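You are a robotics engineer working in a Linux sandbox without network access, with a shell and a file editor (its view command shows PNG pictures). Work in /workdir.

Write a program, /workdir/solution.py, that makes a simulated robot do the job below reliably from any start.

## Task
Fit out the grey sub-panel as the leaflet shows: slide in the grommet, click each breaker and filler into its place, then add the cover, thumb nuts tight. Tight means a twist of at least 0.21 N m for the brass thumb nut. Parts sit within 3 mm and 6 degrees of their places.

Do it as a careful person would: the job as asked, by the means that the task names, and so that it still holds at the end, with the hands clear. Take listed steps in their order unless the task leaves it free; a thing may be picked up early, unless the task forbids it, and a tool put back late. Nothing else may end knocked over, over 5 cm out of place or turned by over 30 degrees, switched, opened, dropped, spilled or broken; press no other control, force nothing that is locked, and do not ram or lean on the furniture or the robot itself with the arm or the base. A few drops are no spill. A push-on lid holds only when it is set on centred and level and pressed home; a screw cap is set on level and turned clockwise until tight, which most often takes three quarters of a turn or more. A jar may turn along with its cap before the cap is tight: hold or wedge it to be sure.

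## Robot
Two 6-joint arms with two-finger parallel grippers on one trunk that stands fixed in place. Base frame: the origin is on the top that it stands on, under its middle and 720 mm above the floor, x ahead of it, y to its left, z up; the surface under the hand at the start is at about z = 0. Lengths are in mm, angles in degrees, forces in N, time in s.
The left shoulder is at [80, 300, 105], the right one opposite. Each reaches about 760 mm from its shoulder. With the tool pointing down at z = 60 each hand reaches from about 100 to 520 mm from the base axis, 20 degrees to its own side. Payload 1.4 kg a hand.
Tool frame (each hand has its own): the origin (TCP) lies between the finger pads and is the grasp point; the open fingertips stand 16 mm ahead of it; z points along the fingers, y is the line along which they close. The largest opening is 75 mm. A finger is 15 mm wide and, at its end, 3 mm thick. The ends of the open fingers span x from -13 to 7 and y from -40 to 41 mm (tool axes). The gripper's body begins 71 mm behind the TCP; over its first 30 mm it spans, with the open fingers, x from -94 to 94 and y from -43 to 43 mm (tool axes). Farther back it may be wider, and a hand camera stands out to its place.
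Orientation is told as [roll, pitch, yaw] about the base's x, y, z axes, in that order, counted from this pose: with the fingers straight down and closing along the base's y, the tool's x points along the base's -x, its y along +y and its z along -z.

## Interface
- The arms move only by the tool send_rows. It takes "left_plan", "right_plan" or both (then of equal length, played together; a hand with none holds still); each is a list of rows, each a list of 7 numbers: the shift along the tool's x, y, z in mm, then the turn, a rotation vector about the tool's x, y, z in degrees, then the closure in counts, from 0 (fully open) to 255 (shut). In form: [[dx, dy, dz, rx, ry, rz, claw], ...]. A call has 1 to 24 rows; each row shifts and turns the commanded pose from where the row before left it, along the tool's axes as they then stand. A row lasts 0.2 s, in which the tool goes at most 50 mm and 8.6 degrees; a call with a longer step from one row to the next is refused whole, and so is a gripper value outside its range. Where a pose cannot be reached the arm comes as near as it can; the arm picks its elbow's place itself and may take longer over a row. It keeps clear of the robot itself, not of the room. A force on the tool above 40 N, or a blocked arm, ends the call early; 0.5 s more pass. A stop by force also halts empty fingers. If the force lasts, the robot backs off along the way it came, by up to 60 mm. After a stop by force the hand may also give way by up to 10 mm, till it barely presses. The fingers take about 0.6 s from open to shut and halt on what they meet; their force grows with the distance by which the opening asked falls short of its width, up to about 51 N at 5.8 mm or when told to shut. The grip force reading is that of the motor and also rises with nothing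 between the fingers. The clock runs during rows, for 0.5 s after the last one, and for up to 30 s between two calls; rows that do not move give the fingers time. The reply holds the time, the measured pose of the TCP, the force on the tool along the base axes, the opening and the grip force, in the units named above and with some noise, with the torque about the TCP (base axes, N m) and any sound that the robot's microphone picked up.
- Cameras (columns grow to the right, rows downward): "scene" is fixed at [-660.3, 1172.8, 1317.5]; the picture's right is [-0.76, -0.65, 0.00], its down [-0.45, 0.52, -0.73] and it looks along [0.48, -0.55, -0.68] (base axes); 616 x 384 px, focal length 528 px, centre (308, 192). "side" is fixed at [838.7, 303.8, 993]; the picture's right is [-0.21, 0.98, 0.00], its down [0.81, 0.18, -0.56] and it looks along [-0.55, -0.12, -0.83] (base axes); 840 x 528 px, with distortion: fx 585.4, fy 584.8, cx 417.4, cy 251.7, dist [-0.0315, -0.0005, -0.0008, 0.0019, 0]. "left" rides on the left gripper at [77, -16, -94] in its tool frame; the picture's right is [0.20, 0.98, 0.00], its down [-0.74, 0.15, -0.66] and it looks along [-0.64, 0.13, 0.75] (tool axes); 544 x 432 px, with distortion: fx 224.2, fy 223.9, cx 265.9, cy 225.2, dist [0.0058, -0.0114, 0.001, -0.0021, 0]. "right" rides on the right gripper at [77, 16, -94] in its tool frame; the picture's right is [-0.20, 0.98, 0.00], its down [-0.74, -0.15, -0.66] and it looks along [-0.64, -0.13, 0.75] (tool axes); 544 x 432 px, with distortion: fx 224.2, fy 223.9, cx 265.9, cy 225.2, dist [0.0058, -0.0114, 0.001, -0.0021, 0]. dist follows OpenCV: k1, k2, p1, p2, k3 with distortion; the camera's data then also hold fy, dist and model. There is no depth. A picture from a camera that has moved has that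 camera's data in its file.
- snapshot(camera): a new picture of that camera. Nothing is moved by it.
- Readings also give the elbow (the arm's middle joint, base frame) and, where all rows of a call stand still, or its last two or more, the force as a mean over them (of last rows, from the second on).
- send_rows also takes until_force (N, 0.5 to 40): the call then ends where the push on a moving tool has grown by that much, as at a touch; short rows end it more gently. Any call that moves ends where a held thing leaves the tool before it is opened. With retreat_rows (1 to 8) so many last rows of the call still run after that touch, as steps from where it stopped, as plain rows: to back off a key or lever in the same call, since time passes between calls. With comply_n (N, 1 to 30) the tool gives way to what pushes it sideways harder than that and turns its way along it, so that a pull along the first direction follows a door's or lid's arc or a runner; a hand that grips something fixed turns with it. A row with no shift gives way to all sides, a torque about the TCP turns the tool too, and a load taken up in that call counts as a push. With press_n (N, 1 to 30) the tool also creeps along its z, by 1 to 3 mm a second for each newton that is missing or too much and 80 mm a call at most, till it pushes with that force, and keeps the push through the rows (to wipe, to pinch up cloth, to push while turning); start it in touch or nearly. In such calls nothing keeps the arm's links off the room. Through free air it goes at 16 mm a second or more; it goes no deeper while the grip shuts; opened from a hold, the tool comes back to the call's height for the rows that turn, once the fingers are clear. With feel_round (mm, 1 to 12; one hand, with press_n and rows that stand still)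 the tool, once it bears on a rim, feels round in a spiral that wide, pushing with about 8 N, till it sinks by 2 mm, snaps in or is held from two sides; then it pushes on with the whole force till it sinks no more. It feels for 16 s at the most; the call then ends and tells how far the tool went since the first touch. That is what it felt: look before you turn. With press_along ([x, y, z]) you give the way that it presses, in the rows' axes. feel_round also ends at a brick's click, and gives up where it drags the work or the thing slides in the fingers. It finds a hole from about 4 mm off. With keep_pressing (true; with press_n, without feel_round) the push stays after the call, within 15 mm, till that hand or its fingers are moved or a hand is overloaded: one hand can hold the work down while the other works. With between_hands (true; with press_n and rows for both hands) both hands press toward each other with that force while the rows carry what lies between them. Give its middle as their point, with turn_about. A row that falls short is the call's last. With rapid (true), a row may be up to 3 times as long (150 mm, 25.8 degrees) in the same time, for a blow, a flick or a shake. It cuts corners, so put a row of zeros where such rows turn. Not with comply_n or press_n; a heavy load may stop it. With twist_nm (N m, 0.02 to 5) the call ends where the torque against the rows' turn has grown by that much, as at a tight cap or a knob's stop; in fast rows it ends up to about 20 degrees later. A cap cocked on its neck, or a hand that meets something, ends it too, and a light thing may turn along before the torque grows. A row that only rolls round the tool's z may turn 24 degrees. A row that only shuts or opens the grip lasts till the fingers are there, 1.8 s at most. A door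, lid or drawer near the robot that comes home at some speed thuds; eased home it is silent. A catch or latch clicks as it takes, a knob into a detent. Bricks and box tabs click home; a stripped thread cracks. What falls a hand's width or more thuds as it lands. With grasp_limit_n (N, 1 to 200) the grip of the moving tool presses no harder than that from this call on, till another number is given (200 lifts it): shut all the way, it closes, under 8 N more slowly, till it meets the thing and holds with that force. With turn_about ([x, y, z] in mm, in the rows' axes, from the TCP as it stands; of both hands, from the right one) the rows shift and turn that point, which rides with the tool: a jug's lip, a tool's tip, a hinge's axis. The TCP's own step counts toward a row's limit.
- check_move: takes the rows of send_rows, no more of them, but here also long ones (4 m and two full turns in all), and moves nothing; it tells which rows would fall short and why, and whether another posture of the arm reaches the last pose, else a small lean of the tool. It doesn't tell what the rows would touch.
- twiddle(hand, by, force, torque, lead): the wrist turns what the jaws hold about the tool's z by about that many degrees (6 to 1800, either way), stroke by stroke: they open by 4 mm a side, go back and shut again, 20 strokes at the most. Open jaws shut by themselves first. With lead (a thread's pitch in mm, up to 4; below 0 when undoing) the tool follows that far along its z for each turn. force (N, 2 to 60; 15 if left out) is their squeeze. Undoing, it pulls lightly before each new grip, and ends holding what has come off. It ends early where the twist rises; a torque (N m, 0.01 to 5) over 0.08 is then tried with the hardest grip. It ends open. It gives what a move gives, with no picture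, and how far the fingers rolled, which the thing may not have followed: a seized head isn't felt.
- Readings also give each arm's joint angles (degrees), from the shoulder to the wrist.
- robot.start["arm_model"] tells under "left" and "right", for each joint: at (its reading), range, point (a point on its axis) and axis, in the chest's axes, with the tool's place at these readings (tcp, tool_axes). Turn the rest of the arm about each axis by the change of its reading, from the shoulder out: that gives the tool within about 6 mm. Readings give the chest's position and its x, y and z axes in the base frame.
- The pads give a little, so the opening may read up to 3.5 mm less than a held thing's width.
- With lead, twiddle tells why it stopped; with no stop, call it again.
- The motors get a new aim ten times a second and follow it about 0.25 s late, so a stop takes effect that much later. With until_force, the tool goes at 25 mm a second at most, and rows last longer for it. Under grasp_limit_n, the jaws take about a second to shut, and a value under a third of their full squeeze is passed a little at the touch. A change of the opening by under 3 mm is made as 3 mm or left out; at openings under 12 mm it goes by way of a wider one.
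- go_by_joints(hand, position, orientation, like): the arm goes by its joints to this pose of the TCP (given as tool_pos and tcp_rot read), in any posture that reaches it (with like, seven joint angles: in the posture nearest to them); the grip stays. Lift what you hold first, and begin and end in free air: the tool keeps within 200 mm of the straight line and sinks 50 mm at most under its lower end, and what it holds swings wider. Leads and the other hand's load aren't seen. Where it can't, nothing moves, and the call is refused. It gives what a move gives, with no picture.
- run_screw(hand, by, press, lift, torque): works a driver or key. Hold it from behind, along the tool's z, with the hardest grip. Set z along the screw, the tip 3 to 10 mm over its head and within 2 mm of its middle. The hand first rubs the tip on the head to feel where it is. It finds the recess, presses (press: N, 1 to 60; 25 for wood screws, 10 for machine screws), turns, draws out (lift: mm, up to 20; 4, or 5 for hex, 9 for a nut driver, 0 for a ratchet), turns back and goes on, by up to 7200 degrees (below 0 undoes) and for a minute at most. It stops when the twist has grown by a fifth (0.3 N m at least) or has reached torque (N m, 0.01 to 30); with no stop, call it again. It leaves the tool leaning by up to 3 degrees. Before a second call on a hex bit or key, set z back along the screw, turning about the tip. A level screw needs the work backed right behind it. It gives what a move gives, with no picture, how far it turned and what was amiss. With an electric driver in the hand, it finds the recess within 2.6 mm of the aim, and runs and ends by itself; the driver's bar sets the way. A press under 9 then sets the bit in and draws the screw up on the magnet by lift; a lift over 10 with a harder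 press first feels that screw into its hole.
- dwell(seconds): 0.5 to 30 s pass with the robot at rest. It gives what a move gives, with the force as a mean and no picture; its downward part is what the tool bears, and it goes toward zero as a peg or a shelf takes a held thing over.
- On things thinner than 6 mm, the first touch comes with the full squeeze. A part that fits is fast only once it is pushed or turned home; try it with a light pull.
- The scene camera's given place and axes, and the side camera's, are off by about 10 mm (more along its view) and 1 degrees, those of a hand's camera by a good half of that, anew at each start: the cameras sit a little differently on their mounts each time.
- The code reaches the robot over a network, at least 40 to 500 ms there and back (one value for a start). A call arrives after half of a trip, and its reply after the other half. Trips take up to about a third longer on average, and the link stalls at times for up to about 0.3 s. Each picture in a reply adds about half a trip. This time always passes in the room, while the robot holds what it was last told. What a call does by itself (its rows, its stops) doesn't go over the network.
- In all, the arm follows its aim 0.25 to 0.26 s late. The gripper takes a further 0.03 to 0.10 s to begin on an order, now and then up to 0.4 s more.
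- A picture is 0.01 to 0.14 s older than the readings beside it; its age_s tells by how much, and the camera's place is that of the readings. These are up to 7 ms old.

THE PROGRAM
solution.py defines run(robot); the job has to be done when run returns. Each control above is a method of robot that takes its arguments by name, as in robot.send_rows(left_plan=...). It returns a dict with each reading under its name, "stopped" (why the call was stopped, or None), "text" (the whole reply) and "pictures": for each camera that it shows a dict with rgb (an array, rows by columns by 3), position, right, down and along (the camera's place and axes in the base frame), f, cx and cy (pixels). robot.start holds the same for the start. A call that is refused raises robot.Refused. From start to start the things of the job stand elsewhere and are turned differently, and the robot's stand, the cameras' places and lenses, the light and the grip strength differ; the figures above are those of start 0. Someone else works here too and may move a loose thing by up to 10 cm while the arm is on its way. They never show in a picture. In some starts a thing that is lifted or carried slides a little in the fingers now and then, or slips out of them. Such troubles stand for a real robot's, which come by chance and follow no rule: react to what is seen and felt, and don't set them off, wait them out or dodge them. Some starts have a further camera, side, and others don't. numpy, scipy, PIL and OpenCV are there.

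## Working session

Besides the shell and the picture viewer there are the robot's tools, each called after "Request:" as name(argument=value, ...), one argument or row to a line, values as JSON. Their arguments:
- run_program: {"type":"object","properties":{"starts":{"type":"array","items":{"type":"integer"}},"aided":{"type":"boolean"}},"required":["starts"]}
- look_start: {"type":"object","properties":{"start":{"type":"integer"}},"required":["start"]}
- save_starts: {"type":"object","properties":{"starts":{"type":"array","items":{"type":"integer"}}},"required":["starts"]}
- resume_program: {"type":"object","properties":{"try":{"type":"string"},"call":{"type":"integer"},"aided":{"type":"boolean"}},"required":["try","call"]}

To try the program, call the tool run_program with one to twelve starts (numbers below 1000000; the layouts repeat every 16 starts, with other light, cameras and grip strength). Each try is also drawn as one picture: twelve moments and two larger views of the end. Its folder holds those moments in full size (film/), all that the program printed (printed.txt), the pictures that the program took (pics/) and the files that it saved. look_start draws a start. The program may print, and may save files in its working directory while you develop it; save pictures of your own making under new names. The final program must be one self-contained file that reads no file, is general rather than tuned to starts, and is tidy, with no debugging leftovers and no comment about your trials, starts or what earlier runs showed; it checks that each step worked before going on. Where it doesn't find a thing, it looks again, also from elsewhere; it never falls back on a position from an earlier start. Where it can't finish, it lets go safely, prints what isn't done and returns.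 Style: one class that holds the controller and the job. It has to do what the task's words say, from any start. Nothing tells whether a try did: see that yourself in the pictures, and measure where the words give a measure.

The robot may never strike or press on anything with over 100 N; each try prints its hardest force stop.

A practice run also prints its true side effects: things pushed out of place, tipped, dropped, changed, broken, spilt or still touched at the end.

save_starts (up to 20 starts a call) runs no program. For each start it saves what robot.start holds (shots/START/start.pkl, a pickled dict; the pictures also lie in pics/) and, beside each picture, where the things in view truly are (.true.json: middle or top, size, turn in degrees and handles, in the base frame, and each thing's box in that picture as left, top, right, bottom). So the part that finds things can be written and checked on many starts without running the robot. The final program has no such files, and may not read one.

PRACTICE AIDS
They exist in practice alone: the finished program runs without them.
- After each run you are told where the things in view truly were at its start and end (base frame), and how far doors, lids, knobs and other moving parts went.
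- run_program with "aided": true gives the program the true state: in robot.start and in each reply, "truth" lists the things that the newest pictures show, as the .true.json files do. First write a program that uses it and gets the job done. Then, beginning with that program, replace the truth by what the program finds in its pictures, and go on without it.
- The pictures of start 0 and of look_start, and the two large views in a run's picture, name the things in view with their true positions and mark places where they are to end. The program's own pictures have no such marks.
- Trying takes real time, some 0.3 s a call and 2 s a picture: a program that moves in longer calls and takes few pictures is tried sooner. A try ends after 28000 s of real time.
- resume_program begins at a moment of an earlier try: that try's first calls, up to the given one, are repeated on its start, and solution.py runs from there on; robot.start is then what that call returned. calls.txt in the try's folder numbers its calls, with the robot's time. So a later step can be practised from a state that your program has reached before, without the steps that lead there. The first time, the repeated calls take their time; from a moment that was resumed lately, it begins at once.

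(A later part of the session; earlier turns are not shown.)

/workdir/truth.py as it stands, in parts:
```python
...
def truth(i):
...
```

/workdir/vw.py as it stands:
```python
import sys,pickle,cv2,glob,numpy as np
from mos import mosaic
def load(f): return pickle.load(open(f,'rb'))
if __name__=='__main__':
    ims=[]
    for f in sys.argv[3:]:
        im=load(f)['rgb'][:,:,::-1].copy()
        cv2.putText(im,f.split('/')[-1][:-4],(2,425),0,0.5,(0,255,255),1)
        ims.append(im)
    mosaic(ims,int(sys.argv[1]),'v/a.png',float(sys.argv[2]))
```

```bash
cd /workdir; ls -la; cat base0.py; cat vis0.py
```

```text
total 144
drwxr-xr-x  7 agent agent 4096 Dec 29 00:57 .
drwxr-xr-x 22 root  root  4096 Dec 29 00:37 ..
-rw-r--r--  1 agent agent 3219 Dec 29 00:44 base0.py
-rw-r--r--  1 agent agent  973 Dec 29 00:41 e1.py
-rw-r--r--  1 agent agent 1686 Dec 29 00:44 e2.py
-rw-r--r--  1 agent agent 2706 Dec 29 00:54 fingers.pkl
-rw-r--r--  1 agent agent 2037 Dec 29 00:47 g1.py
-rw-r--r--  1 agent agent 1626 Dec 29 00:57 g10.py
-rw-r--r--  1 agent agent 1647 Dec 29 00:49 g2.py
-rw-r--r--  1 agent agent 1902 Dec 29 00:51 g3.py
-rw-r--r--  1 agent agent  979 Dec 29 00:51 g4.py
-rw-r--r--  1 agent agent  350 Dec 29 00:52 g5.py
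-rw-r--r--  1 agent agent 1800 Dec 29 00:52 g6.py
-rw-r--r--  1 agent agent 1989 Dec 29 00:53 g7.py
-rw-r--r--  1 agent agent 1358 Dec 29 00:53 g8.py
-rw-r--r--  1 agent agent 3696 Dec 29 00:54 g9.py
-rw-r--r--  1 agent agent  599 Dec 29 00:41 kin.py
-rw-r--r--  1 agent agent  562 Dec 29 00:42 mos.py
-rw-r--r--  1 agent agent 5203 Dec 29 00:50 panel_ba.pkl
-rw-r--r--  1 agent agent 5203 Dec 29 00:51 panel_ba2.pkl
-rw-r--r--  1 agent agent 5203 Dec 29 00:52 panel_ba3.pkl
drwxr-xr-x  2 agent agent 4096 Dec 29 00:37 pics
drwxr-xr-x  5 agent agent 4096 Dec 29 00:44 runs
drwxr-xr-x 18 agent agent 4096 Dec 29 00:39 shots
-rw-r--r--  1 agent agent 4905 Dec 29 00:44 solution.py
drwxr-xr-x  3 agent agent 4096 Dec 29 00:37 start0
-rw-r--r--  1 agent agent  315 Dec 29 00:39 truth.py
drwxr-xr-x  2 agent agent 4096 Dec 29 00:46 v
-rw-r--r--  1 agent agent 6639 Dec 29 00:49 vis0.py
-rw-r--r--  1 agent agent  373 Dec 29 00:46 vw.py
-rw-r--r--  1 agent agent  672 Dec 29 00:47 zm.py
import numpy as np, pickle, time, cv2
from scipy.spatial.transform import Rotation as Rot
np.set_printoptions(precision=1,suppress=True,linewidth=200)
R0=np.diag([-1.,1,-1])
def rpy2R(a): return Rot.from_euler('xyz',a,degrees=True).as_matrix()@R0
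def R2rpy(R): return Rot.from_matrix(R@R0).as_euler('xyz',degrees=True)
def rv(v): return Rot.from_rotvec(np.radians(v)).as_matrix()
def lg(R): return np.degrees(Rot.from_matrix(R).as_rotvec())
LO=np.array([-148,-88,2,-88,2,-118.]);HI=np.array([173,118,175,88,178,118.])
def ik(h,p,R):
    s=1 if h=='right' else -1
    W=np.array(p,float)-R@[44,0,166.3]-[60,-300*s,105]
    q1=np.arctan2(W[1],W[0])
    th,a,b=Rot.from_matrix(rv([0,0,-np.degrees(q1)])@R@R0).as_euler('YXZ')
    r=np.hypot(W[0],W[1])-20+74*np.sin(th); z=W[2]+74*np.cos(th)
    L1,L2=264,np.hypot(245,60);D=np.hypot(r,z)
    c=(L1*L1+L2*L2-D*D)/(2*L1*L2)
    if abs(c)>1: return None
    q2=np.arctan2(r,z)-np.arccos((L1*L1+D*D-L2*L2)/(2*L1*D))
    q4=np.pi-np.arccos(c)+np.arctan2(60,245)
    return np.degrees([s*q1,q2,q4,th-q2-q4+np.pi,np.pi/2-s*a,-s*b])
def ok(h,p,R):
    q=ik(h,p,R); return q is not None and (q>LO).all() and (q<HI).all()
class X:
    def __init__(s,robot):
        s.r=robot;s.last=robot.start;s.log=[];s.claw={'left':0,'right':0};s.n=0
    def pose(s,h): return np.array(s.last[h+'_tool_pos'],float),rpy2R(s.last[h+'_tcp_rot'])
    def rec(s,r,tag):
        s.last=r
        return r
    def rows(s,h,rows,**k):
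        t=time.time();r=s.r.send_rows(**{h+'_plan':[[float(x) for x in a] for a in rows]},**k);s.last=r
        print('  t=%.1f real %.1f'%(r['time_s'],time.time()-t),h,r[h+'_tool_pos'],r[h+'_tcp_rot'],'F',r[h+'_contact_force'],'w',r[h+'_grip_width'],'pics',list(r.get('pictures',{})),r['stopped'] or '')
        return r
    def goto(s,h,p,R,step=30,astep=6,**k):
        p0,Ra=s.pose(h);p=np.array(p,float);w=lg(Ra.T@R)
        n=int(max(1,np.ceil(np.linalg.norm(p-p0)/step),np.ceil(np.linalg.norm(w)/astep)))
        rows=[]
        for i in range(n):
            Ri=Ra@rv(w*i/n)
            rows.append([*(Ri.T@(p-p0)/n),*(w/n),s.claw[h]])
        print('goto',h,p,R2rpy(R),'ik',ik(h,p,R))
        for i in range(0,n,24): r=s.rows(h,rows[i:i+24],**k)
        return r
    def snap(s,c,tag):
        t=time.time();r=s.r.snapshot(camera=c)
        d={k:v for k,v in r.items()}
        pickle.dump(d,open('%03d_%s.pkl'%(s.n,tag),'wb'));s.n+=1
        print('snap',tag,'%.1f'%(time.time()-t),list(r.keys()) if s.n==1 else '')
        return r
    def go(s,h,p,rpy,tag=None):
        R=rpy2R(rpy) if np.ndim(rpy)==1 else rpy
        if not ok(h,p,R): print('UNREACHABLE',tag,p,R2rpy(R),ik(h,p,R)); return
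        s.goto(h,p,R)
        p0,Ra=s.pose(h)
        if np.linalg.norm(p0-p)>6: s.goto(h,p,R)
        if tag: s.shot(h,tag)
    def shot(s,h,tag):
        r=s.r.snapshot(camera=h)
        d=dict(r['pictures'][h]);d['hand']=h;d['read']={k:v for k,v in s.last.items() if k not in('pictures','text')};d['truth']=r.get('truth')
        pickle.dump(d,open('%03d_%s.pkl'%(s.n,tag),'wb'));s.n+=1
    def claw_to(s,h,c,**k):
        s.claw[h]=c; return s.rows(h,[[0,0,0,0,0,0,c]],**k)
def TR(yaw,pitch=0,roll=0):
    return rv([0,0,yaw])@rv([0,pitch,0])@rv([roll,0,0])@R0
import numpy as np,cv2,itertools
from base0 import *
from vw import load
OPP=np.array([[1/3,1/3,1/3],[.7,0,-.7],[-.4,.8,-.4]],np.float32)
COL=dict(wood=((.52,.40,.28),(.52,.40,.28)),steel=((.56,.57,.58),(.38,.41,.43)),floor=((.36,.39,.41),)*2,base=((.2,.2,.21),(.08,.08,.08)),copper=((.9,.6,.42),(.22,.12,.08)),
  body=((.27,.27,.28),(.13,.13,.13)),blue=((.3,.45,.8),(.1,.28,.6)),yellow=((.85,.65,.25),(.65,.45,.05)),red=((.8,.2,.18),(.55,.06,.06)),green=((.25,.55,.28),(.1,.35,.15)),white=((.8,.78,.75),(.58,.56,.53)),
  plate=((.6,.61,.62),(.4,.4,.4)),rubber=((.13,.13,.14),(.07,.07,.07)),stud=((.75,.75,.75),(.5,.52,.53)))
MAT=list(COL);TINT=np.array([COL[m] for m in MAT])@OPP.T
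def feat(rgb): return (rgb.astype(np.float32)/255)@OPP.T
def camof(d):
    R=np.array([d['right'],d['down'],d['along']],float).T
    u,_,v=np.linalg.svd(R)
    return np.array(d['position'],float),u@v
def pix(d,X):
    x,y=X[...,0]/X[...,2],X[...,1]/X[...,2];k1,k2,p1,p2,k3=d.get('dist',np.zeros(5))
    r=x*x+y*y;g=1+r*(k1+r*k2)
    return np.stack([d['f']*(x*g+2*p1*x*y+p2*(r+2*x*x))+d['cx'],d.get('fy',d['f'])*(y*g+p1*(r+2*y*y)+2*p2*x*y)+d['cy']],-1)
def cast(o,D,c,R,h):
    oo=np.einsum('mij,mi->mj',R,o-c);inv=1/(np.einsum('mij,ni->nmj',R,D)+1e-12)
    mid=-oo*inv;ext=h*np.abs(inv);lo=mid-ext
    tn=lo.max(-1);tn[(tn>(mid+ext).min(-1))|(tn<0)]=np.inf
    m=tn.argmin(1);n=np.arange(len(D))
    return tn[n,m],m,lo[n,m].argmax(-1)
def edge_samples(h,step):
    out=[]
    for m,hh in enumerate(h):
        for a in range(3):
            if hh[a]<1.9: continue
            n=max(1,int(2*hh[a]/step));t=(np.arange(n)+.5)/n*2-1
            for s,q in itertools.product((-1,1),repeat=2):
                u=np.zeros((n,5));u[:,a]=t;u[:,(a+1)%3]=s;u[:,(a+2)%3]=q;u[:,3]=m;u[:,4]=a;out.append(u)
    u=np.vstack(out);return u[:,:3],u[:,3].astype(int),u[:,4].astype(int)
def visible(d,cam,c,R,h,mat,U,m,a,mask=None):
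    o,Rc=cam
    P=c[m]+np.einsum('nij,nj->ni',R[m],U*h[m]);T=R[m,:,a]
    X=(P-o)@Rc;k=np.where((X[:,2]>20)&(np.abs(X[:,:2]).max(1)<1.3*X[:,2]))[0]
    u=pix(d,X[k]);H,W=d['rgb'].shape[:2]
    g=(u[:,0]>4)&(u[:,0]<W-5)&(u[:,1]>4)&(u[:,1]<H-5);k=k[g];u=u[g]
    if mask is not None: g=mask[u[:,1].astype(int),u[:,0].astype(int)]==0;k=k[g];u=u[g]
    D=P[k]-o;t,_,_=cast(o,D,c,R,h);g=t>0.996;k=k[g];u=u[g];D=D[g]
    S=np.cross(D,T[k]);L=np.linalg.norm(D,axis=1);sn=np.linalg.norm(S,axis=1);S*=(1.0*L/d['f']/sn)[:,None]
    tang=pix(d,(D+T[k])@Rc)-u;tang/=np.linalg.norm(tang,axis=1)[:,None];N=tang[:,::-1]*[1,-1]
    N*=np.sign(((pix(d,(D+S)@Rc)-u)*N).sum(1))[:,None]
    side=[]
    for s in(-1,1):
        t,mm,f=cast(o,D+s*S,c,R,h);hit=np.isfinite(t);M=np.where(hit,mat[mm],0);nz=np.abs(R[mm,2,f])
        nrm=np.where(hit[:,None],R[mm,:,f],[0,0,1.]);nz=np.abs(nrm[:,2:])**2
        side.append((M,TINT[M,0]*nz+TINT[M,1]*(1-nz),nrm))
    E=side[1][1]-side[0][1];e=np.linalg.norm(E,axis=1)
    g=(e>0.07)&(sn>0.25*L)
    return k[g],u[g],N[g],E[g]/e[g,None],side[0][0][g],side[1][0][g]
def search(F,u,N,E,r):
    t=np.arange(-r-1.5,r+1.6,.5);T=N[:,::-1]*[1,-1];prof=0
    for s in(-1.2,0,1.2):
        q=(u[:,None]+t[None,:,None]*N[:,None]+s*T[:,None]).astype(np.float32)
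        prof=prof+cv2.remap(F,q[...,0],q[...,1],cv2.INTER_LINEAR,borderMode=cv2.BORDER_REPLICATE)
    p=np.einsum('ntc,nc->nt',prof,E)/3
    g=p[:,4:]+p[:,3:-1]-p[:,1:-3]-p[:,:-4];g/=2;t=t[2:-2]
    c=g[:,1:-1];pk=(c>=g[:,:-2])&(c>g[:,2:])
    sc=np.where(pk,np.minimum(c,.12+.2*c)*np.exp(-.5*(t[1:-1]/(.8*r))**2),-1);j=sc.argmax(1)+1;n=np.arange(len(u))
    a,b,c=g[n,j-1],g[n,j],g[n,j+1]
    return t[j]+.25*(a-c)/np.minimum(a-2*b+c,-1e-6),np.where(sc.max(1)>0,b,0)
def fmask(d):
    M=np.zeros((432,544),np.uint8)
    P=np.array([(60,432),(66,375),(100,310),(196,200),(216,210),(226,340),(360,340),(325,200),(336,176),(368,206),(500,310),(460,432)])
    if d['hand']=='left': P=np.array([(544,432),(448,350),(410,290),(333,196),(314,210),(305,320),(195,320),(216,200),(207,174),(175,206),(68,295),(110,432)])
    cv2.fillPoly(M,[P],1);return M
def draw(d,u,w=None,s=2,gamma=.75):
    im=cv2.resize((255*(d['rgb'][:,:,::-1]/255.)**gamma).astype(np.uint8),None,fx=s,fy=s,interpolation=cv2.INTER_CUBIC)
    for i,p in enumerate(u): cv2.circle(im,tuple((((p+.5)*s-.5)*16).astype(int).tolist()),16,(0,255,0) if w is None or w[i] else (0,0,255),-1,cv2.LINE_AA,4)
    return im
def pack(bx):
    a=np.array([b[:6] for b in bx],float)
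    return (a[:,0::2]+a[:,1::2])/2,np.abs(a[:,1::2]-a[:,0::2])/2,np.array([MAT.index(b[6]) for b in bx])
def ba(views,build,g0,cams,prior=(8,3),rs=(10,7,5,3,3,2,2,2),gsig=5,fixed=(),verbose=True,mask=fmask):
    """build(g)->c,R,h,mat in world"""
    names=list(g0);g=np.array([g0[n] for n in names],float);G=len(g);gi=g.copy()
    B=lambda g:build(dict(zip(names,g)))
    cam0=[camof(d) for d in views];Fs=[feat(d['rgb']) for d in views]
    for it,r in enumerate(rs):
        c,R,h,mat=B(g);U,m,a=edge_samples(h,4)
        W=lambda b:b[0][m]+np.einsum('nij,nj->ni',b[1][m],U*b[2][m])
        P=W((c,R,h));dP=np.stack([(W(B(g+.01*e))-P)/.01 for e in np.eye(G)],-1)
        n=G+6*len(views);H=np.zeros((n,n));b=np.zeros(n);info=[];rows=[]
        for i,d in enumerate(views):
            o,Rc=cams[i];k,u,N,E,m0,m1=visible(d,cams[i],c,R,h,mat,U,m,a,mask(d))
            t,s=search(Fs[i],u,N,E,r);X=(P[k]-o)@Rc
            Jp=(d['f']/X[:,2:]*np.c_[N,-(N*X[:,:2]).sum(1)/X[:,2]])@Rc.T
            J=np.c_[np.einsum('ni,nig->ng',Jp,dP[k]),-Jp,-np.radians(np.cross(P[k]-o,Jp))]
            rows.append((J,t,np.clip(s/.08,0,1)**2,np.r_[np.arange(G),G+6*i+np.arange(6)]));info.append((u,t,s,m[k],m0,m1))
        x=np.zeros(n)
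        for j in range(6):
            H[:]=0;b[:]=0
            for i,(J,t,w,ix) in enumerate(rows):
                e=t-J@x[ix];ww=w/(1+(e/(max(.4,r/4)*(2 if j<2 else 1)))**2)**2/1.0
                H[np.ix_(ix,ix)]+=J.T@(J*ww[:,None]);b[ix]+=J.T@(ww*t)
                e0=np.r_[cams[i][0]-cam0[i][0],lg(cams[i][1]@cam0[i][1].T)];pw=np.repeat(prior,3)**-2.
                ii=ix[G:];H[ii,ii]+=pw;b[ii]-=pw*e0
            pw=np.array([1e6 if nm in fixed or it<2 and not nm.startswith('_') else (gsig*(10 if nm.startswith('_') else 1))**-2. for nm in names]);ii=np.arange(G);H[ii,ii]+=pw;b[ii]-=pw*(g-gi)
            x=np.linalg.solve(H,b)
        g=g+x[:G];cams=[(o+x[G+6*i:G+6*i+3],rv(x[G+6*i+3:G+6*i+6])@Rc) for i,(o,Rc) in enumerate(cams)]
    if verbose:
        sd=np.sqrt(np.diag(np.linalg.inv(H)))
        print(' '.join('%s=%.2f(%.2f)'%(n,v,s) for n,v,s in zip(names,g,sd)))
        print('inl',[round(float(((np.abs(t)<.8)&(s>.03)).mean()),2) for u,t,s,*_ in info])
    return dict(zip(names,g)),cams,info
```

```bash
cd /workdir; cat g4.py; cat g6.py; cat g9.py; cat truth.py; cat vw.py; cat mos.py; cat zm.py
```

```text
from g3 import *
from scipy.optimize import least_squares
np.set_printoptions(precision=2)
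def chain(h,q):
    s=1 if h=='right' else -1
    q=np.asarray(q,float);out=[]
    R=rv([0,0,s*q[0]]);p=np.array([60,-300*s,105.]);out.append((p,R@[0,0,s]))
    p=p+R@[20,0,0];out.append((p,R[:,1]));R=R@rv([0,q[1],0])
    p=p+R@[0,0,264];out.append((p,R[:,1]));R=R@rv([0,q[2]-90,0])
    p=p+R@[245,0,60];out.append((p,R[:,1]));R=R@rv([0,q[3]-90,0])
    p=p+R@[0,0,-74];out.append((p,-s*R[:,0]));R=R@rv([-s*(q[4]-90),0,0])
    out.append((p,-s*R[:,2]));R=R@rv([0,0,-s*q[5]])@R0
    return p+R@[44,0,166.3],R,out
def qof(d): 
    q=d['read'][d['hand']+'_joint angles'];return np.array(q[:2]+q[3:])
if __name__=='__main__':
    for f in sorted(glob.glob('runs/004_start4/*.pkl'))[::4]:
        d=load(f);h=d['hand'];p=np.array(d['read'][h+'_tool_pos']);R=rpy2R(d['read'][h+'_tcp_rot']);o,Rc=camof(d)
        p2,R2,_=chain(h,qof(d))
        print(h,R.T@(o-p),lg(R.T@Rc),'fk',p2-p,lg(R2@R.T))
from g4 import *
def mount(h):
    s=1 if h=='right' else -1
    al=np.array([-77.4,-16*s,93.7-2.5]);al=np.array([-0.6415,-0.131*s,0.756]);al/=np.linalg.norm(al)
    r=np.cross([0,0,1.],al);r/=np.linalg.norm(r);r*=np.sign(r[1])
    return np.array([77.4,16*s,-93.7]),np.array([r,np.cross(al,r),al]).T
def gravity(h,q):
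    p,R,J=chain(h,q)
    ms=[(1.5,(J[1][0]+J[2][0])/2,1),(1.0,(J[2][0]+J[3][0])/2,2),(.45,J[3][0]*.5+J[4][0]*.5,3),(.4,J[4][0],4),(.8,p+R@[-35,0,-95],5)]
    return np.array([sum(np.cross((c-J[j][0])/1000,[0,0,-9.81*m])@J[j][1] for m,c,k in ms if k>=j) for j in range(6)])
if __name__=='__main__':
  g,cams,fs=pickle.load(open('panel_ba3.pkl','rb'));V=[load(f) for f in fs]
  for src in ['tool','cam']:
    Q=[]
    for d in V:
        h=d['hand']
        if src=='tool': p=np.array(d['read'][h+'_tool_pos']);R=rpy2R(d['read'][h+'_tcp_rot'])
        else:
            o,Rc=camof(d);mo,mR=mount(h);R=Rc@mR.T;p=o-R@mo
        Q.append(ik(h,p,R))
    for cs in [1e-4,.3]:
        def res(x):
            out=[]
            for d,q,(o,Rc) in zip(V,Q,cams):
                h=d['hand'];e=x[3:21] if h=='right' else x[21:39]
                p,R,_=chain(h,q+e[:6]+e[12:]*gravity(h,q));mo,mR=mount(h)
                Rw=rv([0,0,x[2]]);c=np.array([300,-70,0]);o=Rw@(o-c)+c+[x[0],x[1],0];Rc=Rw@Rc
                A=R@rv(e[9:12])@mR;oc=p+R@(mo+e[6:9])
                tip=lambda o,R:o+R@[0,-40,170]
                out+=list(tip(oc,A)-tip(o,Rc))+list(lg(A@Rc.T)*3)
            pr=np.r_[[3]*6,[6]*3,[.6]*3,[cs]*3,[cs*4]*3]
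            return np.r_[out,x[3:]/np.tile(pr,2)*.5]
        r=least_squares(res,np.zeros(39));e=r.fun[:6*len(V)].reshape(-1,6)
        print(src,cs,'rms',np.sqrt((e**2).mean(0))/[1,1,1,3,3,3],'panel',r.x[:3]);print(r.x[3:21]);print(r.x[21:])
    print(e/[1,1,1,3,3,3])
from g7 import *
def ray(u,h='right'):
    mo,mR=mount(h);return mo+[-2.3,-1.5,1.5],mR@[(u[0]-265.9)/224.2,(u[1]-225.2)/223.9,1]
def on(u,ax,v):
    o,d=ray(u);return o+d*(v-o[ax])/d[ax]
# polylines, inside (finger) on the right-hand side in the picture when walking along
A=[on(u,0,x) for u,x in[((78,379),8),((110,318),7),((175,246),4),((190,224),3),((198,210),2)]]+[on(u,1,-37.5) for u in[(203.5,210),(209,222),(217,348)]]
B=[on(u,1,37.5) for u in[(368,372),(334,210),(333,189)]]+[on(u,0,x) for u,x in[((337,186),2),((352,202),3),((363,215),4),((472,290),7),((490,317),8),((436,376),-15)]]
A=np.array(A)+[0,37.5,0];B=np.array(B)-[0,37.5,0]
C=np.array([on((273,379),0,-10),on((402,370),0,-10)])
P0=np.vstack([A,B,C]);side=np.r_[[-1]*len(A),[1]*len(B),0,0]
segs=[(i,i+1) for i in range(len(P0)-1) if side[i]==side[i+1]]
views=[]
for s in range(16):
    st=pickle.load(open(f'shots/{s}/start.pkl','rb'))
    for h in['right','left']: views.append((st['pictures'][h],h,75,(s,h)))
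for f in sorted(glob.glob('runs/004_start4/*.pkl')):
    d=load(f)
    if 'claw' in f or f[-11:-8] in('023','032','019','030'): views.append((d,d['hand'],d['read'][d['hand']+'_grip_width'],(4,d['hand'])))
keys=sorted({v[3] for v in views});M=np.zeros((len(keys),6));P=P0.copy()
def samples(P,w,h):
    Q=P+side[:,None]*[0,w/2,0];out=[]
    for i,j in segs:
        if w<60 and side[i]==0: continue
        if w<30 and (i in(6,8)): continue
        n=max(2,int(np.linalg.norm(P0[i]-P0[j])/2.5));out+=[(i,j,t) for t in(np.arange(n)+.7)/(n+.4) if not(w<70 and(i==6 and t>.6 or i==8 and t<.4))]
    i,j,t=np.array(out).T;i=i.astype(int);j=j.astype(int);sg=np.array([1,1 if h=='right' else -1,1])
    return (Q[i]*(1-t[:,None])+Q[j]*t[:,None])*sg,(Q[j]-Q[i])*sg,i,j,t,sg
def meas(d,h,w,m,r,F):
    mo,mR=mount(h);o=mo+m[:3];Rc=rv(m[3:])@mR
    X,T,i,j,t,sg=samples(P,w,h);u=pix(d,(X-o)@Rc);tg=pix(d,(X+.01*T-o)@Rc)-u;tg/=np.linalg.norm(tg,axis=1)[:,None];N=tg[:,::-1]*[1,-1]*sg[1]
    E=np.tile(np.array([.6,.8,0]),(len(u),1));e,s=search(F,u,N,E,r);Y=(X-o)@Rc
    Jp=(d['f']/Y[:,2:]*np.c_[N,-(N*Y[:,:2]).sum(1)/Y[:,2]])@Rc.T
    return u,e,s,Jp,X-o,i,j,t,sg
Fs=[feat(v[0]['rgb']) for v in views]
for k,key in enumerate(keys):
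    n=[v[3] for v in views].index(key);d,h,w,_=views[n];best=[]
    for dx,dy,dz in itertools.product(range(-12,13,3),range(-9,10,3),range(-12,13,3)):
        u,e,s,*_=meas(d,h,w,np.array([dx,dy,dz,0,0,0.]),3,Fs[n]);best.append((np.minimum(s,.1).sum(),dx,dy,dz))
    M[k,:3]=max(best)[1:]
for it,r in enumerate([5,4,3,3,3,3,2,2,2,2,2,2]):
    G=P.size;n=G+M.size;H=np.zeros((n,n));b=np.zeros(n);inl=[]
    for (d,h,w,key),F in zip(views,Fs):
        k=keys.index(key);u,e,s,Jp,D,i,j,t,sg=meas(d,h,w,M[k],r,F);J=np.zeros((len(u),n));a=np.arange(len(u))
        for c in range(3): J[a,3*i+c]+=Jp[:,c]*sg[c]*(1-t);J[a,3*j+c]+=Jp[:,c]*sg[c]*t
        J[:,G+6*k:G+6*k+6]=np.c_[-Jp,-np.radians(np.cross(D,Jp))]
        ww=np.clip(s/.08,0,1)**2/(1+(e/max(.5,r/3))**2)**2*2;H+=J.T@(J*ww[:,None]);b+=J.T@(ww*e);inl.append((u,(np.abs(e)<.6)&(s>.03)))
    pw=np.r_[np.full(G,1e4 if it<2 else 6.**-2),np.tile([4,3,4,.5,.5,.5],len(keys))**-2.]
    H+=np.diag(pw);b-=pw*np.r_[(P-P0).ravel(),M.ravel()];x=np.linalg.solve(H+np.diag(np.r_[np.full(G,.3),np.zeros(M.size)]),b);P+=x[:G].reshape(-1,3);M+=x[G:].reshape(-1,6)
print(np.c_[P,side].round(1));print([round(float(i[1].mean()),2) for i in inl]);print(M.mean(0),M.std(0));print(M[keys.index((4,'right'))],M[keys.index((4,'left'))]);print(np.sqrt(np.diag(np.linalg.inv(H)))[-6:],np.corrcoef(M[:,0],M[:,2])[0,1])
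pickle.dump((P,side,segs,keys,M),open('fingers.pkl','wb'))
mosaic([draw(views[i][0],*inl[i],1.4)[220:] for i in [0,3,18,-6,-3,-2]],3,'v/a.png',.8)
import json,pickle
def truth(i):
    T={}
    for c in ['scene','side','left','right']:
        try:
          for t in json.load(open(f'shots/{i}/pics/000_{c}.true.json'))['things']:
            T[(t['name'],tuple(t['centre']))]=t
        except FileNotFoundError: pass
    return [t for k,t in sorted(T.items())]
import sys,pickle,cv2,glob,numpy as np
from mos import mosaic
def load(f): return pickle.load(open(f,'rb'))
if __name__=='__main__':
    ims=[]
    for f in sys.argv[3:]:
        im=load(f)['rgb'][:,:,::-1].copy()
        cv2.putText(im,f.split('/')[-1][:-4],(2,425),0,0.5,(0,255,255),1)
        ims.append(im)
    mosaic(ims,int(sys.argv[1]),'v/a.png',float(sys.argv[2]))
import cv2,sys,numpy as np
def mosaic(ims,cols,out,scale=1.0):
    h=max(i.shape[0] for i in ims);w=max(i.shape[1] for i in ims)
    rows=(len(ims)+cols-1)//cols
    M=np.zeros((rows*h,cols*w,3),np.uint8)
    for k,i in enumerate(ims): M[k//cols*h:k//cols*h+i.shape[0],k%cols*w:k%cols*w+i.shape[1]]=i
    if scale!=1: M=cv2.resize(M,None,fx=scale,fy=scale,interpolation=cv2.INTER_CUBIC if scale>1 else cv2.INTER_AREA)
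    cv2.imwrite(out,M)
if __name__=='__main__':
    mosaic([cv2.imread(f) for f in sys.argv[3:]],int(sys.argv[1]),'v/a.png',float(sys.argv[2]))
import sys,cv2,numpy as np
from vw import load
from mos import mosaic
def crop(f,x0,y0,x1,y1,s,gamma=1.0):
    im=load(f)['rgb'][:,:,::-1] if f.endswith('pkl') else cv2.imread(f)
    im=(255*(im/255.)**gamma).astype(np.uint8)
    c=cv2.resize(im[y0:y1,x0:x1],None,fx=s,fy=s,interpolation=cv2.INTER_CUBIC)
    for x in range((x0+19)//20*20,x1,20): cv2.putText(c,str(x),(int((x-x0+.5)*s)-10,10),0,0.35,(0,255,255),1);cv2.line(c,(int((x-x0+.5)*s),12),(int((x-x0+.5)*s),18),(0,255,255))
    for y in range((y0+19)//20*20,y1,20): cv2.putText(c,str(y),(0,int((y-y0+.5)*s)+4),0,0.35,(0,255,255),1);cv2.line(c,(24,int((y-y0+.5)*s)),(30,int((y-y0+.5)*s)),(0,255,255))
    return c
```

```bash
cd /workdir; cat g2.py g3.py g7.py g8.py g10.py; ls runs/004_start4 | head -80; python3 -c "
from truth import *
for t in truth(4): print(t)
"
```

```text
from vis0 import *
import glob
from mos import mosaic
def panel(g):
    globals().update(g)
    b=[(-ax+t,ax-t,-ay+t,ay-t,0,fl,'floor'),(ax-t,ax,-ay,ay,0,H,'steel'),(-ax+t,ax-t,ay-t,ay,0,H,'steel'),(-ax+t,ax-t,-ay,-ay+t,0,H,'steel'),
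       (-ax,-ax+t,-ay,-n,0,H,'steel'),(-ax,-ax+t,n,ay,0,H,'steel'),(-ax,-ax+t,-n,n,0,nz,'steel'),
       (-bx,bx,-by,by,fl,bz,'base'),(-bw,bw,-bl,bl,bz,zb,'copper')]
    for s in(-1,1):
        b+=[(s*r0,s*r1,-by,by,bz,rz,'base'),(s*r2,s*r3,-by,by,bz,rz,'base')]
        b+=[(s*sx-sl,s*sx+sl,(i-2.5)*p-st,(i-2.5)*p+st,bz,zs,'copper') for i in range(6)]
        b+=[(-hx,hx,s*sy-hx,s*sy+hx,fl,zh,'stud'),(-2.3,2.3,s*sy-2.3,s*sy+2.3,zh,zt,'stud'),(-lw,lw,s*ay,s*ll,0,2.5,'steel')]
    return b
def build(g):
    c,h,mat=pack(panel(g));Rp=rv([0,0,g['_yaw']])
    return c@Rp.T+[g['_x'],g['_y'],0],np.repeat(Rp[None],len(c),0),h,mat
g0=dict(_x=297.7,_y=-65.5,_yaw=-1,ax=103,ay=125,H=56,t=3,fl=3,n=16.5,nz=28,bx=80,by=80,bz=10,bw=8,bl=78,zb=16,r0=11,r1=15,r2=75,r3=79,rz=16,sx=45,sl=12,p=25.4,st=1.3,zs=19,hx=5,sy=104,zh=56,zt=73,lw=12,ll=148)
if __name__=='__main__':
    fs=sorted(glob.glob('runs/004_start4/*panel.pkl'));V=[load(f) for f in fs]
    cams=[camof(d) for d in V]
    cams=[(o-[0,0,7],R) for o,R in cams]
    for k in range(3):
        g0,cams,info=ba(V,build,g0,cams,rs=(14,12,10,7,5,3,3,2,2) if k<2 else (3,3,2,2,2,2),fixed=['ay','fl'])
    pickle.dump((g0,cams,fs),open('panel_ba.pkl','wb'))
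    for d,(o,R) in zip(V,cams):
        o0,Ra=camof(d);print(d['hand'],o-o0,lg(R@Ra.T))
    mosaic([draw(V[i],info[i][0],(np.abs(info[i][1])<.8)&(info[i][2]>.03),1.7)[:520] for i in [0,4,13,15]],2,'v/a.png')
from g2 import *
import g2
def coarse(d,cam,g,span=48):
    F=feat(d['rgb']);cu=cv2.GaussianBlur(np.clip(F[...,1]*4,0,1.2),(0,0),1.5);dark=cv2.GaussianBlur(np.clip((.33-F[...,0])*8,-1,1)*(F[...,1]<.08),(0,0),1.5)
    M=fmask(d)>0;cu[M]=0;dark[M]=0
    Pc=[(s*45+a,(i-2.5)*25.4,21) for s in(-1,1) for i in range(6) for a in(-8,0,8)]+[(a,y,15) for a in(-4,4) for y in range(-72,73,12)]
    Pd=[(s*x,(i-3)*25.4,14) for s in(-1,1) for i in range(7) for x in(22,45,68)]
    Ps=[(x,s*92,3) for s in(-1,1) for x in(-70,-50,-30,30,50,70)]
    P=np.array(Pc+Pd+Ps,float)@rv([0,0,g['_yaw']]).T+[g['_x'],g['_y'],0];a,b=len(Pc),len(Pc)+len(Pd)
    o,R=cam;best=[]
    S=np.array(list(itertools.product(np.arange(-span,span+1,3),np.arange(-span,span+1,3),[-14,-7,0,7,14])),float)
    for yaw in(-4,-2,0,2,4):
        Rc=rv([0,0,yaw])@R
        u=pix(d,(P[None]-(o+S)[:,None])@Rc).astype(np.float32)
        A=cv2.remap(cu,u[...,0],u[...,1],cv2.INTER_LINEAR);D=cv2.remap(dark,u[...,0],u[...,1],cv2.INTER_LINEAR)
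        sc=A[:,:a].sum(1)-A[:,a:].sum(1)+.5*D[:,a:b].sum(1)-D[:,b:].sum(1);j=sc.argmax();best.append((sc[j],o+S[j],Rc))
    return max(best,key=lambda x:x[0])[1:]
if __name__=='__main__':
    g,cams,fs=pickle.load(open('panel_ba.pkl','rb'));V=[load(f) for f in fs]
    g.update(r0=11.4,r1=15,r2=75,r3=78.6,bz=12,rz=18,zb=14,zs=20,H=54,nz=24,zh=54,zt=75,bx=79)
    cams=[coarse(d,camof(d),g) if d['hand']=='left' else (c[0]-[0,0,2],c[1]) for d,c in zip(V,cams)]
    for k in range(2):
        g,cams,info=ba(V,build,g,cams,prior=(30,10),rs=(10,7,5,3,3,2,2) if k<1 else (3,3,2,2,2,2),fixed=['ay','fl','r0','r1','r2','r3','_x','_y','_yaw'])
    pickle.dump((g,cams,fs),open('panel_ba2.pkl','wb'))
    for d,(o,R) in zip(V,cams):
        o0,Ra=camof(d);print(d['hand'],o-o0,lg(R@Ra.T))
    mosaic([draw(V[i],info[i][0],(np.abs(info[i][1])<.8)&(info[i][2]>.03),1.7)[:520] for i in [16,17,13,15]],2,'v/a.png')
from g6 import *
import sys
E={'right':np.array([-1.35,-0.24,0.59,-1.11,0.73,-0.39,-2.31,-1.52,1.29,0.03,0.59,0.01]),'left':np.array([0.75,1.05,-1.88,-4.43,-3.3,-0.98,3.85,-2.1,-6.67,0.23,-0.2,0.07])}
def calcam(d):
    h=d['hand'];o,Rc=camof(d);mo,mR=mount(h);R=Rc@mR.T;q=ik(h,o-R@mo,R);e=E[h]
    p,R,_=chain(h,q+e[:6]);return p+R@(mo+e[6:9]),R@rv(e[9:])@mR
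def lying(x,y,yaw,w):
    R=rv([0,0,yaw])@rv([0,90,0]);return np.array([x,y,w/2])-R@[0,0,30.5],R
T=[('green',210,-388,-124),('yellow',414,-462,-137),('blue',307,-393,59),('yellow',453,-179,-66),('blue',159,-288,-100),('white',316,-519,14),('blue',328,-283,-162),('red',412,-297,5)]
def brk(g,col):
    w=g['w2'] if col in('red','green') else g['w'];cw=w-g['ci'];tw=(g['tw2'] if w>20 else g['tw'])
    b=[(-w,w,-g['l'],g['l'],g['gd'],g['h'],'body'),(-cw,cw,-g['cl'],g['cl'],g['h'],g['ch'],col)]
    if col!='white': b+=[(-tw,tw,-g['tl'],g['tl'],g['ch'],g['th'],'rubber')]
    gw=g['gw']
    xs=[(-w,-gw),(gw,w)] if w<20 else [(-w,-12.7-gw),(-12.7+gw,12.7-gw),(12.7+gw,w)]
    return b+[(a,c,-g['l'],g['l'],0,g['gd'],'body') for a,c in xs],w
def build(g):
    C=[]
    for i,(col,*_) in enumerate(T):
        b,w=brk(g,col);c,h,mat=pack(b);p,R=lying(g['_x%d'%i],g['_y%d'%i],g['_a%d'%i],2*w)
        if col=='white': p=p+R@[0,0,3.5]
        C.append((c@R.T+p,np.repeat(R[None],len(c),0),h,mat))
    return [np.concatenate(a) for a in zip(*C)]
if __name__=='__main__':
    g=dict(w=12.3,w2=25,l=29,h=42,ci=1,cl=17,ch=54,tw=5,tw2=17,tl=4,th=61,gw=2,gd=9)
    for i,(c,x,y,a) in enumerate(T): g.update({'_x%d'%i:x,'_y%d'%i:y,'_a%d'%i:a})
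    V=[load(f) for f in sorted(glob.glob('runs/004_start4/*brk.pkl'))];cams=[calcam(d) for d in V];c0=cams
    g,cams,info=ba(V,build,g,cams,prior=(30,20),rs=(12,10,7,5,4,3,3,2,2,2),fixed=['l','_x0','_y0','_a0'])
    for a,b in zip(cams,c0): print(a[0]-b[0],lg(a[1]@b[1].T))
    mosaic([draw(V[i],info[i][0],(np.abs(info[i][1])<.8)&(info[i][2]>.03),1.7)[:470] for i in [1,2,4,6,7,8]],2,'v/a.png')
from g7 import *
def build(g):
    globals().update(g)
    b=[(-cx,cx,s*w1,s*cy,0,ct,'plate') for s in(-1,1)]+[(-wl,wl,-w0,w0,0,ct,'plate')]+[(s*wl,s*cx,-w1,w1,0,ct,'plate') for s in(-1,1)]+[(-hl,hl,-hw,hw,ct,hh,'rubber')]
    c,h,mat=pack(b);R=rv([0,0,g['_a']]);C=[(c@R.T+[g['_x'],g['_y'],0],np.repeat(R[None],len(c),0),h,mat)]
    b=[(-gl,gl,s*gi,s*go,0,gh,'rubber') for s in(-1,1)]+[(-17.5,17.5,-gi,gi,4,30,'rubber')]
    c,h,mat=pack(b);R=rv([0,0,g['_ga']]);C+=[(c@R.T+[g['_gx'],g['_gy'],0],np.repeat(R[None],len(c),0),h,mat)]
    return [np.concatenate(a) for a in zip(*C)]
g=dict(cx=125,cy=108,ct=2,w0=26,w1=64,wl=78,hl=30,hw=6,hh=26,gl=22,gi=2.2,go=7,gh=34,_x=293,_y=220,_a=-3,_gx=354,_gy=372,_ga=34)
V=[load(f) for f in sorted(glob.glob('runs/004_start4/*lft.pkl'))[:8]];cams=[calcam(d) for d in V];c0=cams
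for k in range(2): g,cams,info=ba(V,build,g,cams,prior=(30,20),rs=(12,10,7,5,4,3,3,2,2,2),fixed=['cx'])
mosaic([draw(V[i],info[i][0],(np.abs(info[i][1])<.8)&(info[i][2]>.03),1.2)[:330] for i in [0,2,3,5,6,7]],3,'v/b.png')
from zm import crop
R='runs/004_start4/'
mosaic([cv2.imread('v/b.png'),np.hstack([crop(R+'029_lft.pkl',240,30,350,170,3.5,.45),crop(R+'031_lft.pkl',215,30,325,170,3.5,.45),crop(R+'033_lft.pkl',200,30,310,170,3.5,.45),crop(R+'016_brk.pkl',370,0,480,140,3.5,.45),crop(R+'017_brk.pkl',50,30,160,170,3.5,.45)])],1,'v/a.png')
from g6 import *
for h in['right','left']:
    A=[];b=[];W=[]
    for f in sorted(glob.glob('runs/004_start4/*.pkl')):
        d=load(f)
        if d['hand']!=h or 'grip' in f: continue
        p=np.array(d['read'][h+'_tool_pos']);R=rpy2R(d['read'][h+'_tcp_rot']);o,Rc=camof(d)
        A.append(np.c_[R,np.eye(3)]);b.append(o-p);W.append(Rot.from_matrix(R.T@Rc).as_quat())
    A=np.vstack(A);b=np.concatenate(b);x=np.linalg.lstsq(A,b,rcond=None)[0];print(h,x,(A@x-b).reshape(-1,3).std(0),np.abs(A@x-b).max())
    print(Rot.from_quat(W).mean().as_matrix().T.round(4).tolist(),mount(h)[1].T.round(4).tolist())
def back(s,c,u,z=0):
    d=pickle.load(open(f'shots/{s}/start.pkl','rb'))['pictures'][c];o,R=camof(d);v=R@[(u[0]-d['cx'])/d['f'],(u[1]-d['cy'])/d['f'],1];return (o+v*(z-o[2])/v[2]).round(0)
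print('s0 corner',back(0,'side',(755,210)),back(0,'side',(790,520)),'panel',back(0,'side',(393,296),15),'mast',back(0,'side',(362,178)),back(0,'side',(341,176)),back(0,'side',(385,176)))
print('s4 corner',back(4,'side',(812,350)),back(4,'side',(720,510)),'panel',back(4,'side',(381,244),15),'leaflet',back(4,'side',(367,388)),back(4,'side',(280,475)),back(4,'side',(83,210),265),back(4,'side',(258,402),265))
print('s6',back(6,'side',(97,282)),back(6,'side',(253,525)),back(6,'side',(225,130)),'panel',back(6,'side',(421,201),15),'leaflet',back(6,'side',(411,90)),back(6,'side',(216,107),265))
print('s9 plate',[back(9,'side',u) for u in[(339,207),(431,207),(337,233),(432,233)]],back(9,'side',(401,315),15))
print('s11',back(11,'side',(397,92)),back(11,'side',(648,118)),back(11,'side',(655,510)),back(11,'side',(479,244),15))
000_panel.pkl
001_panel.pkl
002_panel.pkl
003_panel.pkl
004_panel.pkl
005_panel.pkl
006_panel.pkl
007_panel.pkl
008_panel.pkl
009_panel.pkl
010_panel.pkl
011_panel.pkl
012_panel.pkl
013_panel.pkl
014_brk.pkl
015_brk.pkl
016_brk.pkl
017_brk.pkl
018_brk.pkl
019_brk.pkl
020_brk.pkl
021_brk.pkl
022_brk.pkl
023_brk.pkl
024_lft.pkl
025_lft.pkl
026_lft.pkl
027_lft.pkl
028_lft.pkl
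029_lft.pkl
030_lft.pkl
031_lft.pkl
032_lft.pkl
033_lft.pkl
034_lft.pkl
035_panel.pkl
036_panel.pkl
037_panel.pkl
038_panel.pkl
039_panel.pkl
040_grip.pkl
041_grip.pkl
042_grip.pkl
043_grip.pkl
044_claw.pkl
045_claw.pkl
046_claw.pkl
047_claw.pkl
048_claw.pkl
049_claw.pkl
050_claw.pkl
051_claw.pkl
052_claw.pkl
053_claw.pkl
calls.txt
film
film.png
pics
printed.txt
solution.py
{'name': 'black cable grommet', 'centre': [354.0, 372.0, 17.0], 'size': [44.0, 14.0, 34.0], 'yaw': 34.0, 'tilt': 0, 'foot_top_z': [0.0, 34.0]}
{'name': 'blue single breaker', 'centre': [159.0, -288.0, 12.0], 'size': [25.0, 58.0, 61.0], 'yaw': -100.0, 'tilt': 90, 'foot_top_z': [0.0, 25.0]}
{'name': 'blue single breaker', 'centre': [307.0, -393.0, 12.0], 'size': [25.0, 58.0, 61.0], 'yaw': 59.0, 'tilt': 90, 'foot_top_z': [0.0, 25.0], 'box': [40, -25, 161, 100]}
{'name': 'blue single breaker', 'centre': [328.0, -283.0, 12.0], 'size': [25.0, 58.0, 61.0], 'yaw': -162.0, 'tilt': 90, 'foot_top_z': [0.0, 25.0], 'box': [226, -10, 327, 116]}
{'name': 'brass thumb nut', 'centre': [425.0, 397.0, 9.0], 'size': [28.0, 28.0, 18.0], 'yaw': 140.0, 'tilt': 0, 'foot_top_z': [0.0, 18.0]}
{'name': 'brass thumb nut', 'centre': [459.0, 157.0, 9.0], 'size': [28.0, 28.0, 18.0], 'yaw': -11.0, 'tilt': 0, 'foot_top_z': [0.0, 18.0]}
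{'name': 'green double breaker', 'centre': [210.0, -388.0, 25.0], 'size': [50.0, 58.0, 61.0], 'yaw': -124.0, 'tilt': 90, 'foot_top_z': [0.0, 50.0]}
{'name': 'grey panel cover', 'centre': [293.0, 220.0, 13.0], 'size': [250.0, 216.0, 26.0], 'yaw': -3.0, 'tilt': 0, 'foot_top_z': [0.0, 26.0]}
{'name': 'leaflet', 'centre': [604.0, -85.0, 133.0], 'size': [420.0, 193.0, 265.0], 'yaw': -90.0, 'tilt': 0, 'foot_top_z': [0.0, 265.0], 'box': [285, 191, 571, 478]}
{'name': 'red double breaker', 'centre': [412.0, -297.0, 25.0], 'size': [50.0, 58.0, 61.0], 'yaw': 5.0, 'tilt': 90, 'foot_top_z': [0.0, 50.0], 'box': [224, 117, 307, 208]}
{'name': 'white blank filler', 'centre': [316.0, -519.0, 12.0], 'size': [25.0, 58.0, 54.0], 'yaw': 14.0, 'tilt': 90, 'foot_top_z': [0.0, 25.0], 'box': [-43, 50, 48, 151]}
{'name': 'white blank filler', 'centre': [436.0, -71.0, 12.0], 'size': [25.0, 58.0, 54.0], 'yaw': -150.0, 'tilt': 90, 'foot_top_z': [0.0, 25.0], 'box': [466, 124, 571, 183]}
{'name': 'yellow single breaker', 'centre': [115.0, -2.0, 12.0], 'size': [25.0, 58.0, 61.0], 'yaw': 162.0, 'tilt': 90, 'foot_top_z': [0.0, 25.0]}
{'name': 'yellow single breaker', 'centre': [414.0, -462.0, 12.0], 'size': [25.0, 58.0, 61.0], 'yaw': -137.0, 'tilt': 90, 'foot_top_z': [0.0, 25.0], 'box': [77, 160, 157, 229]}
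{'name': 'yellow single breaker', 'centre': [453.0, -179.0, 12.0], 'size': [25.0, 58.0, 61.0], 'yaw': -66.0, 'tilt': 90, 'foot_top_z': [0.0, 25.0], 'box': [361, 138, 439, 211]}
```

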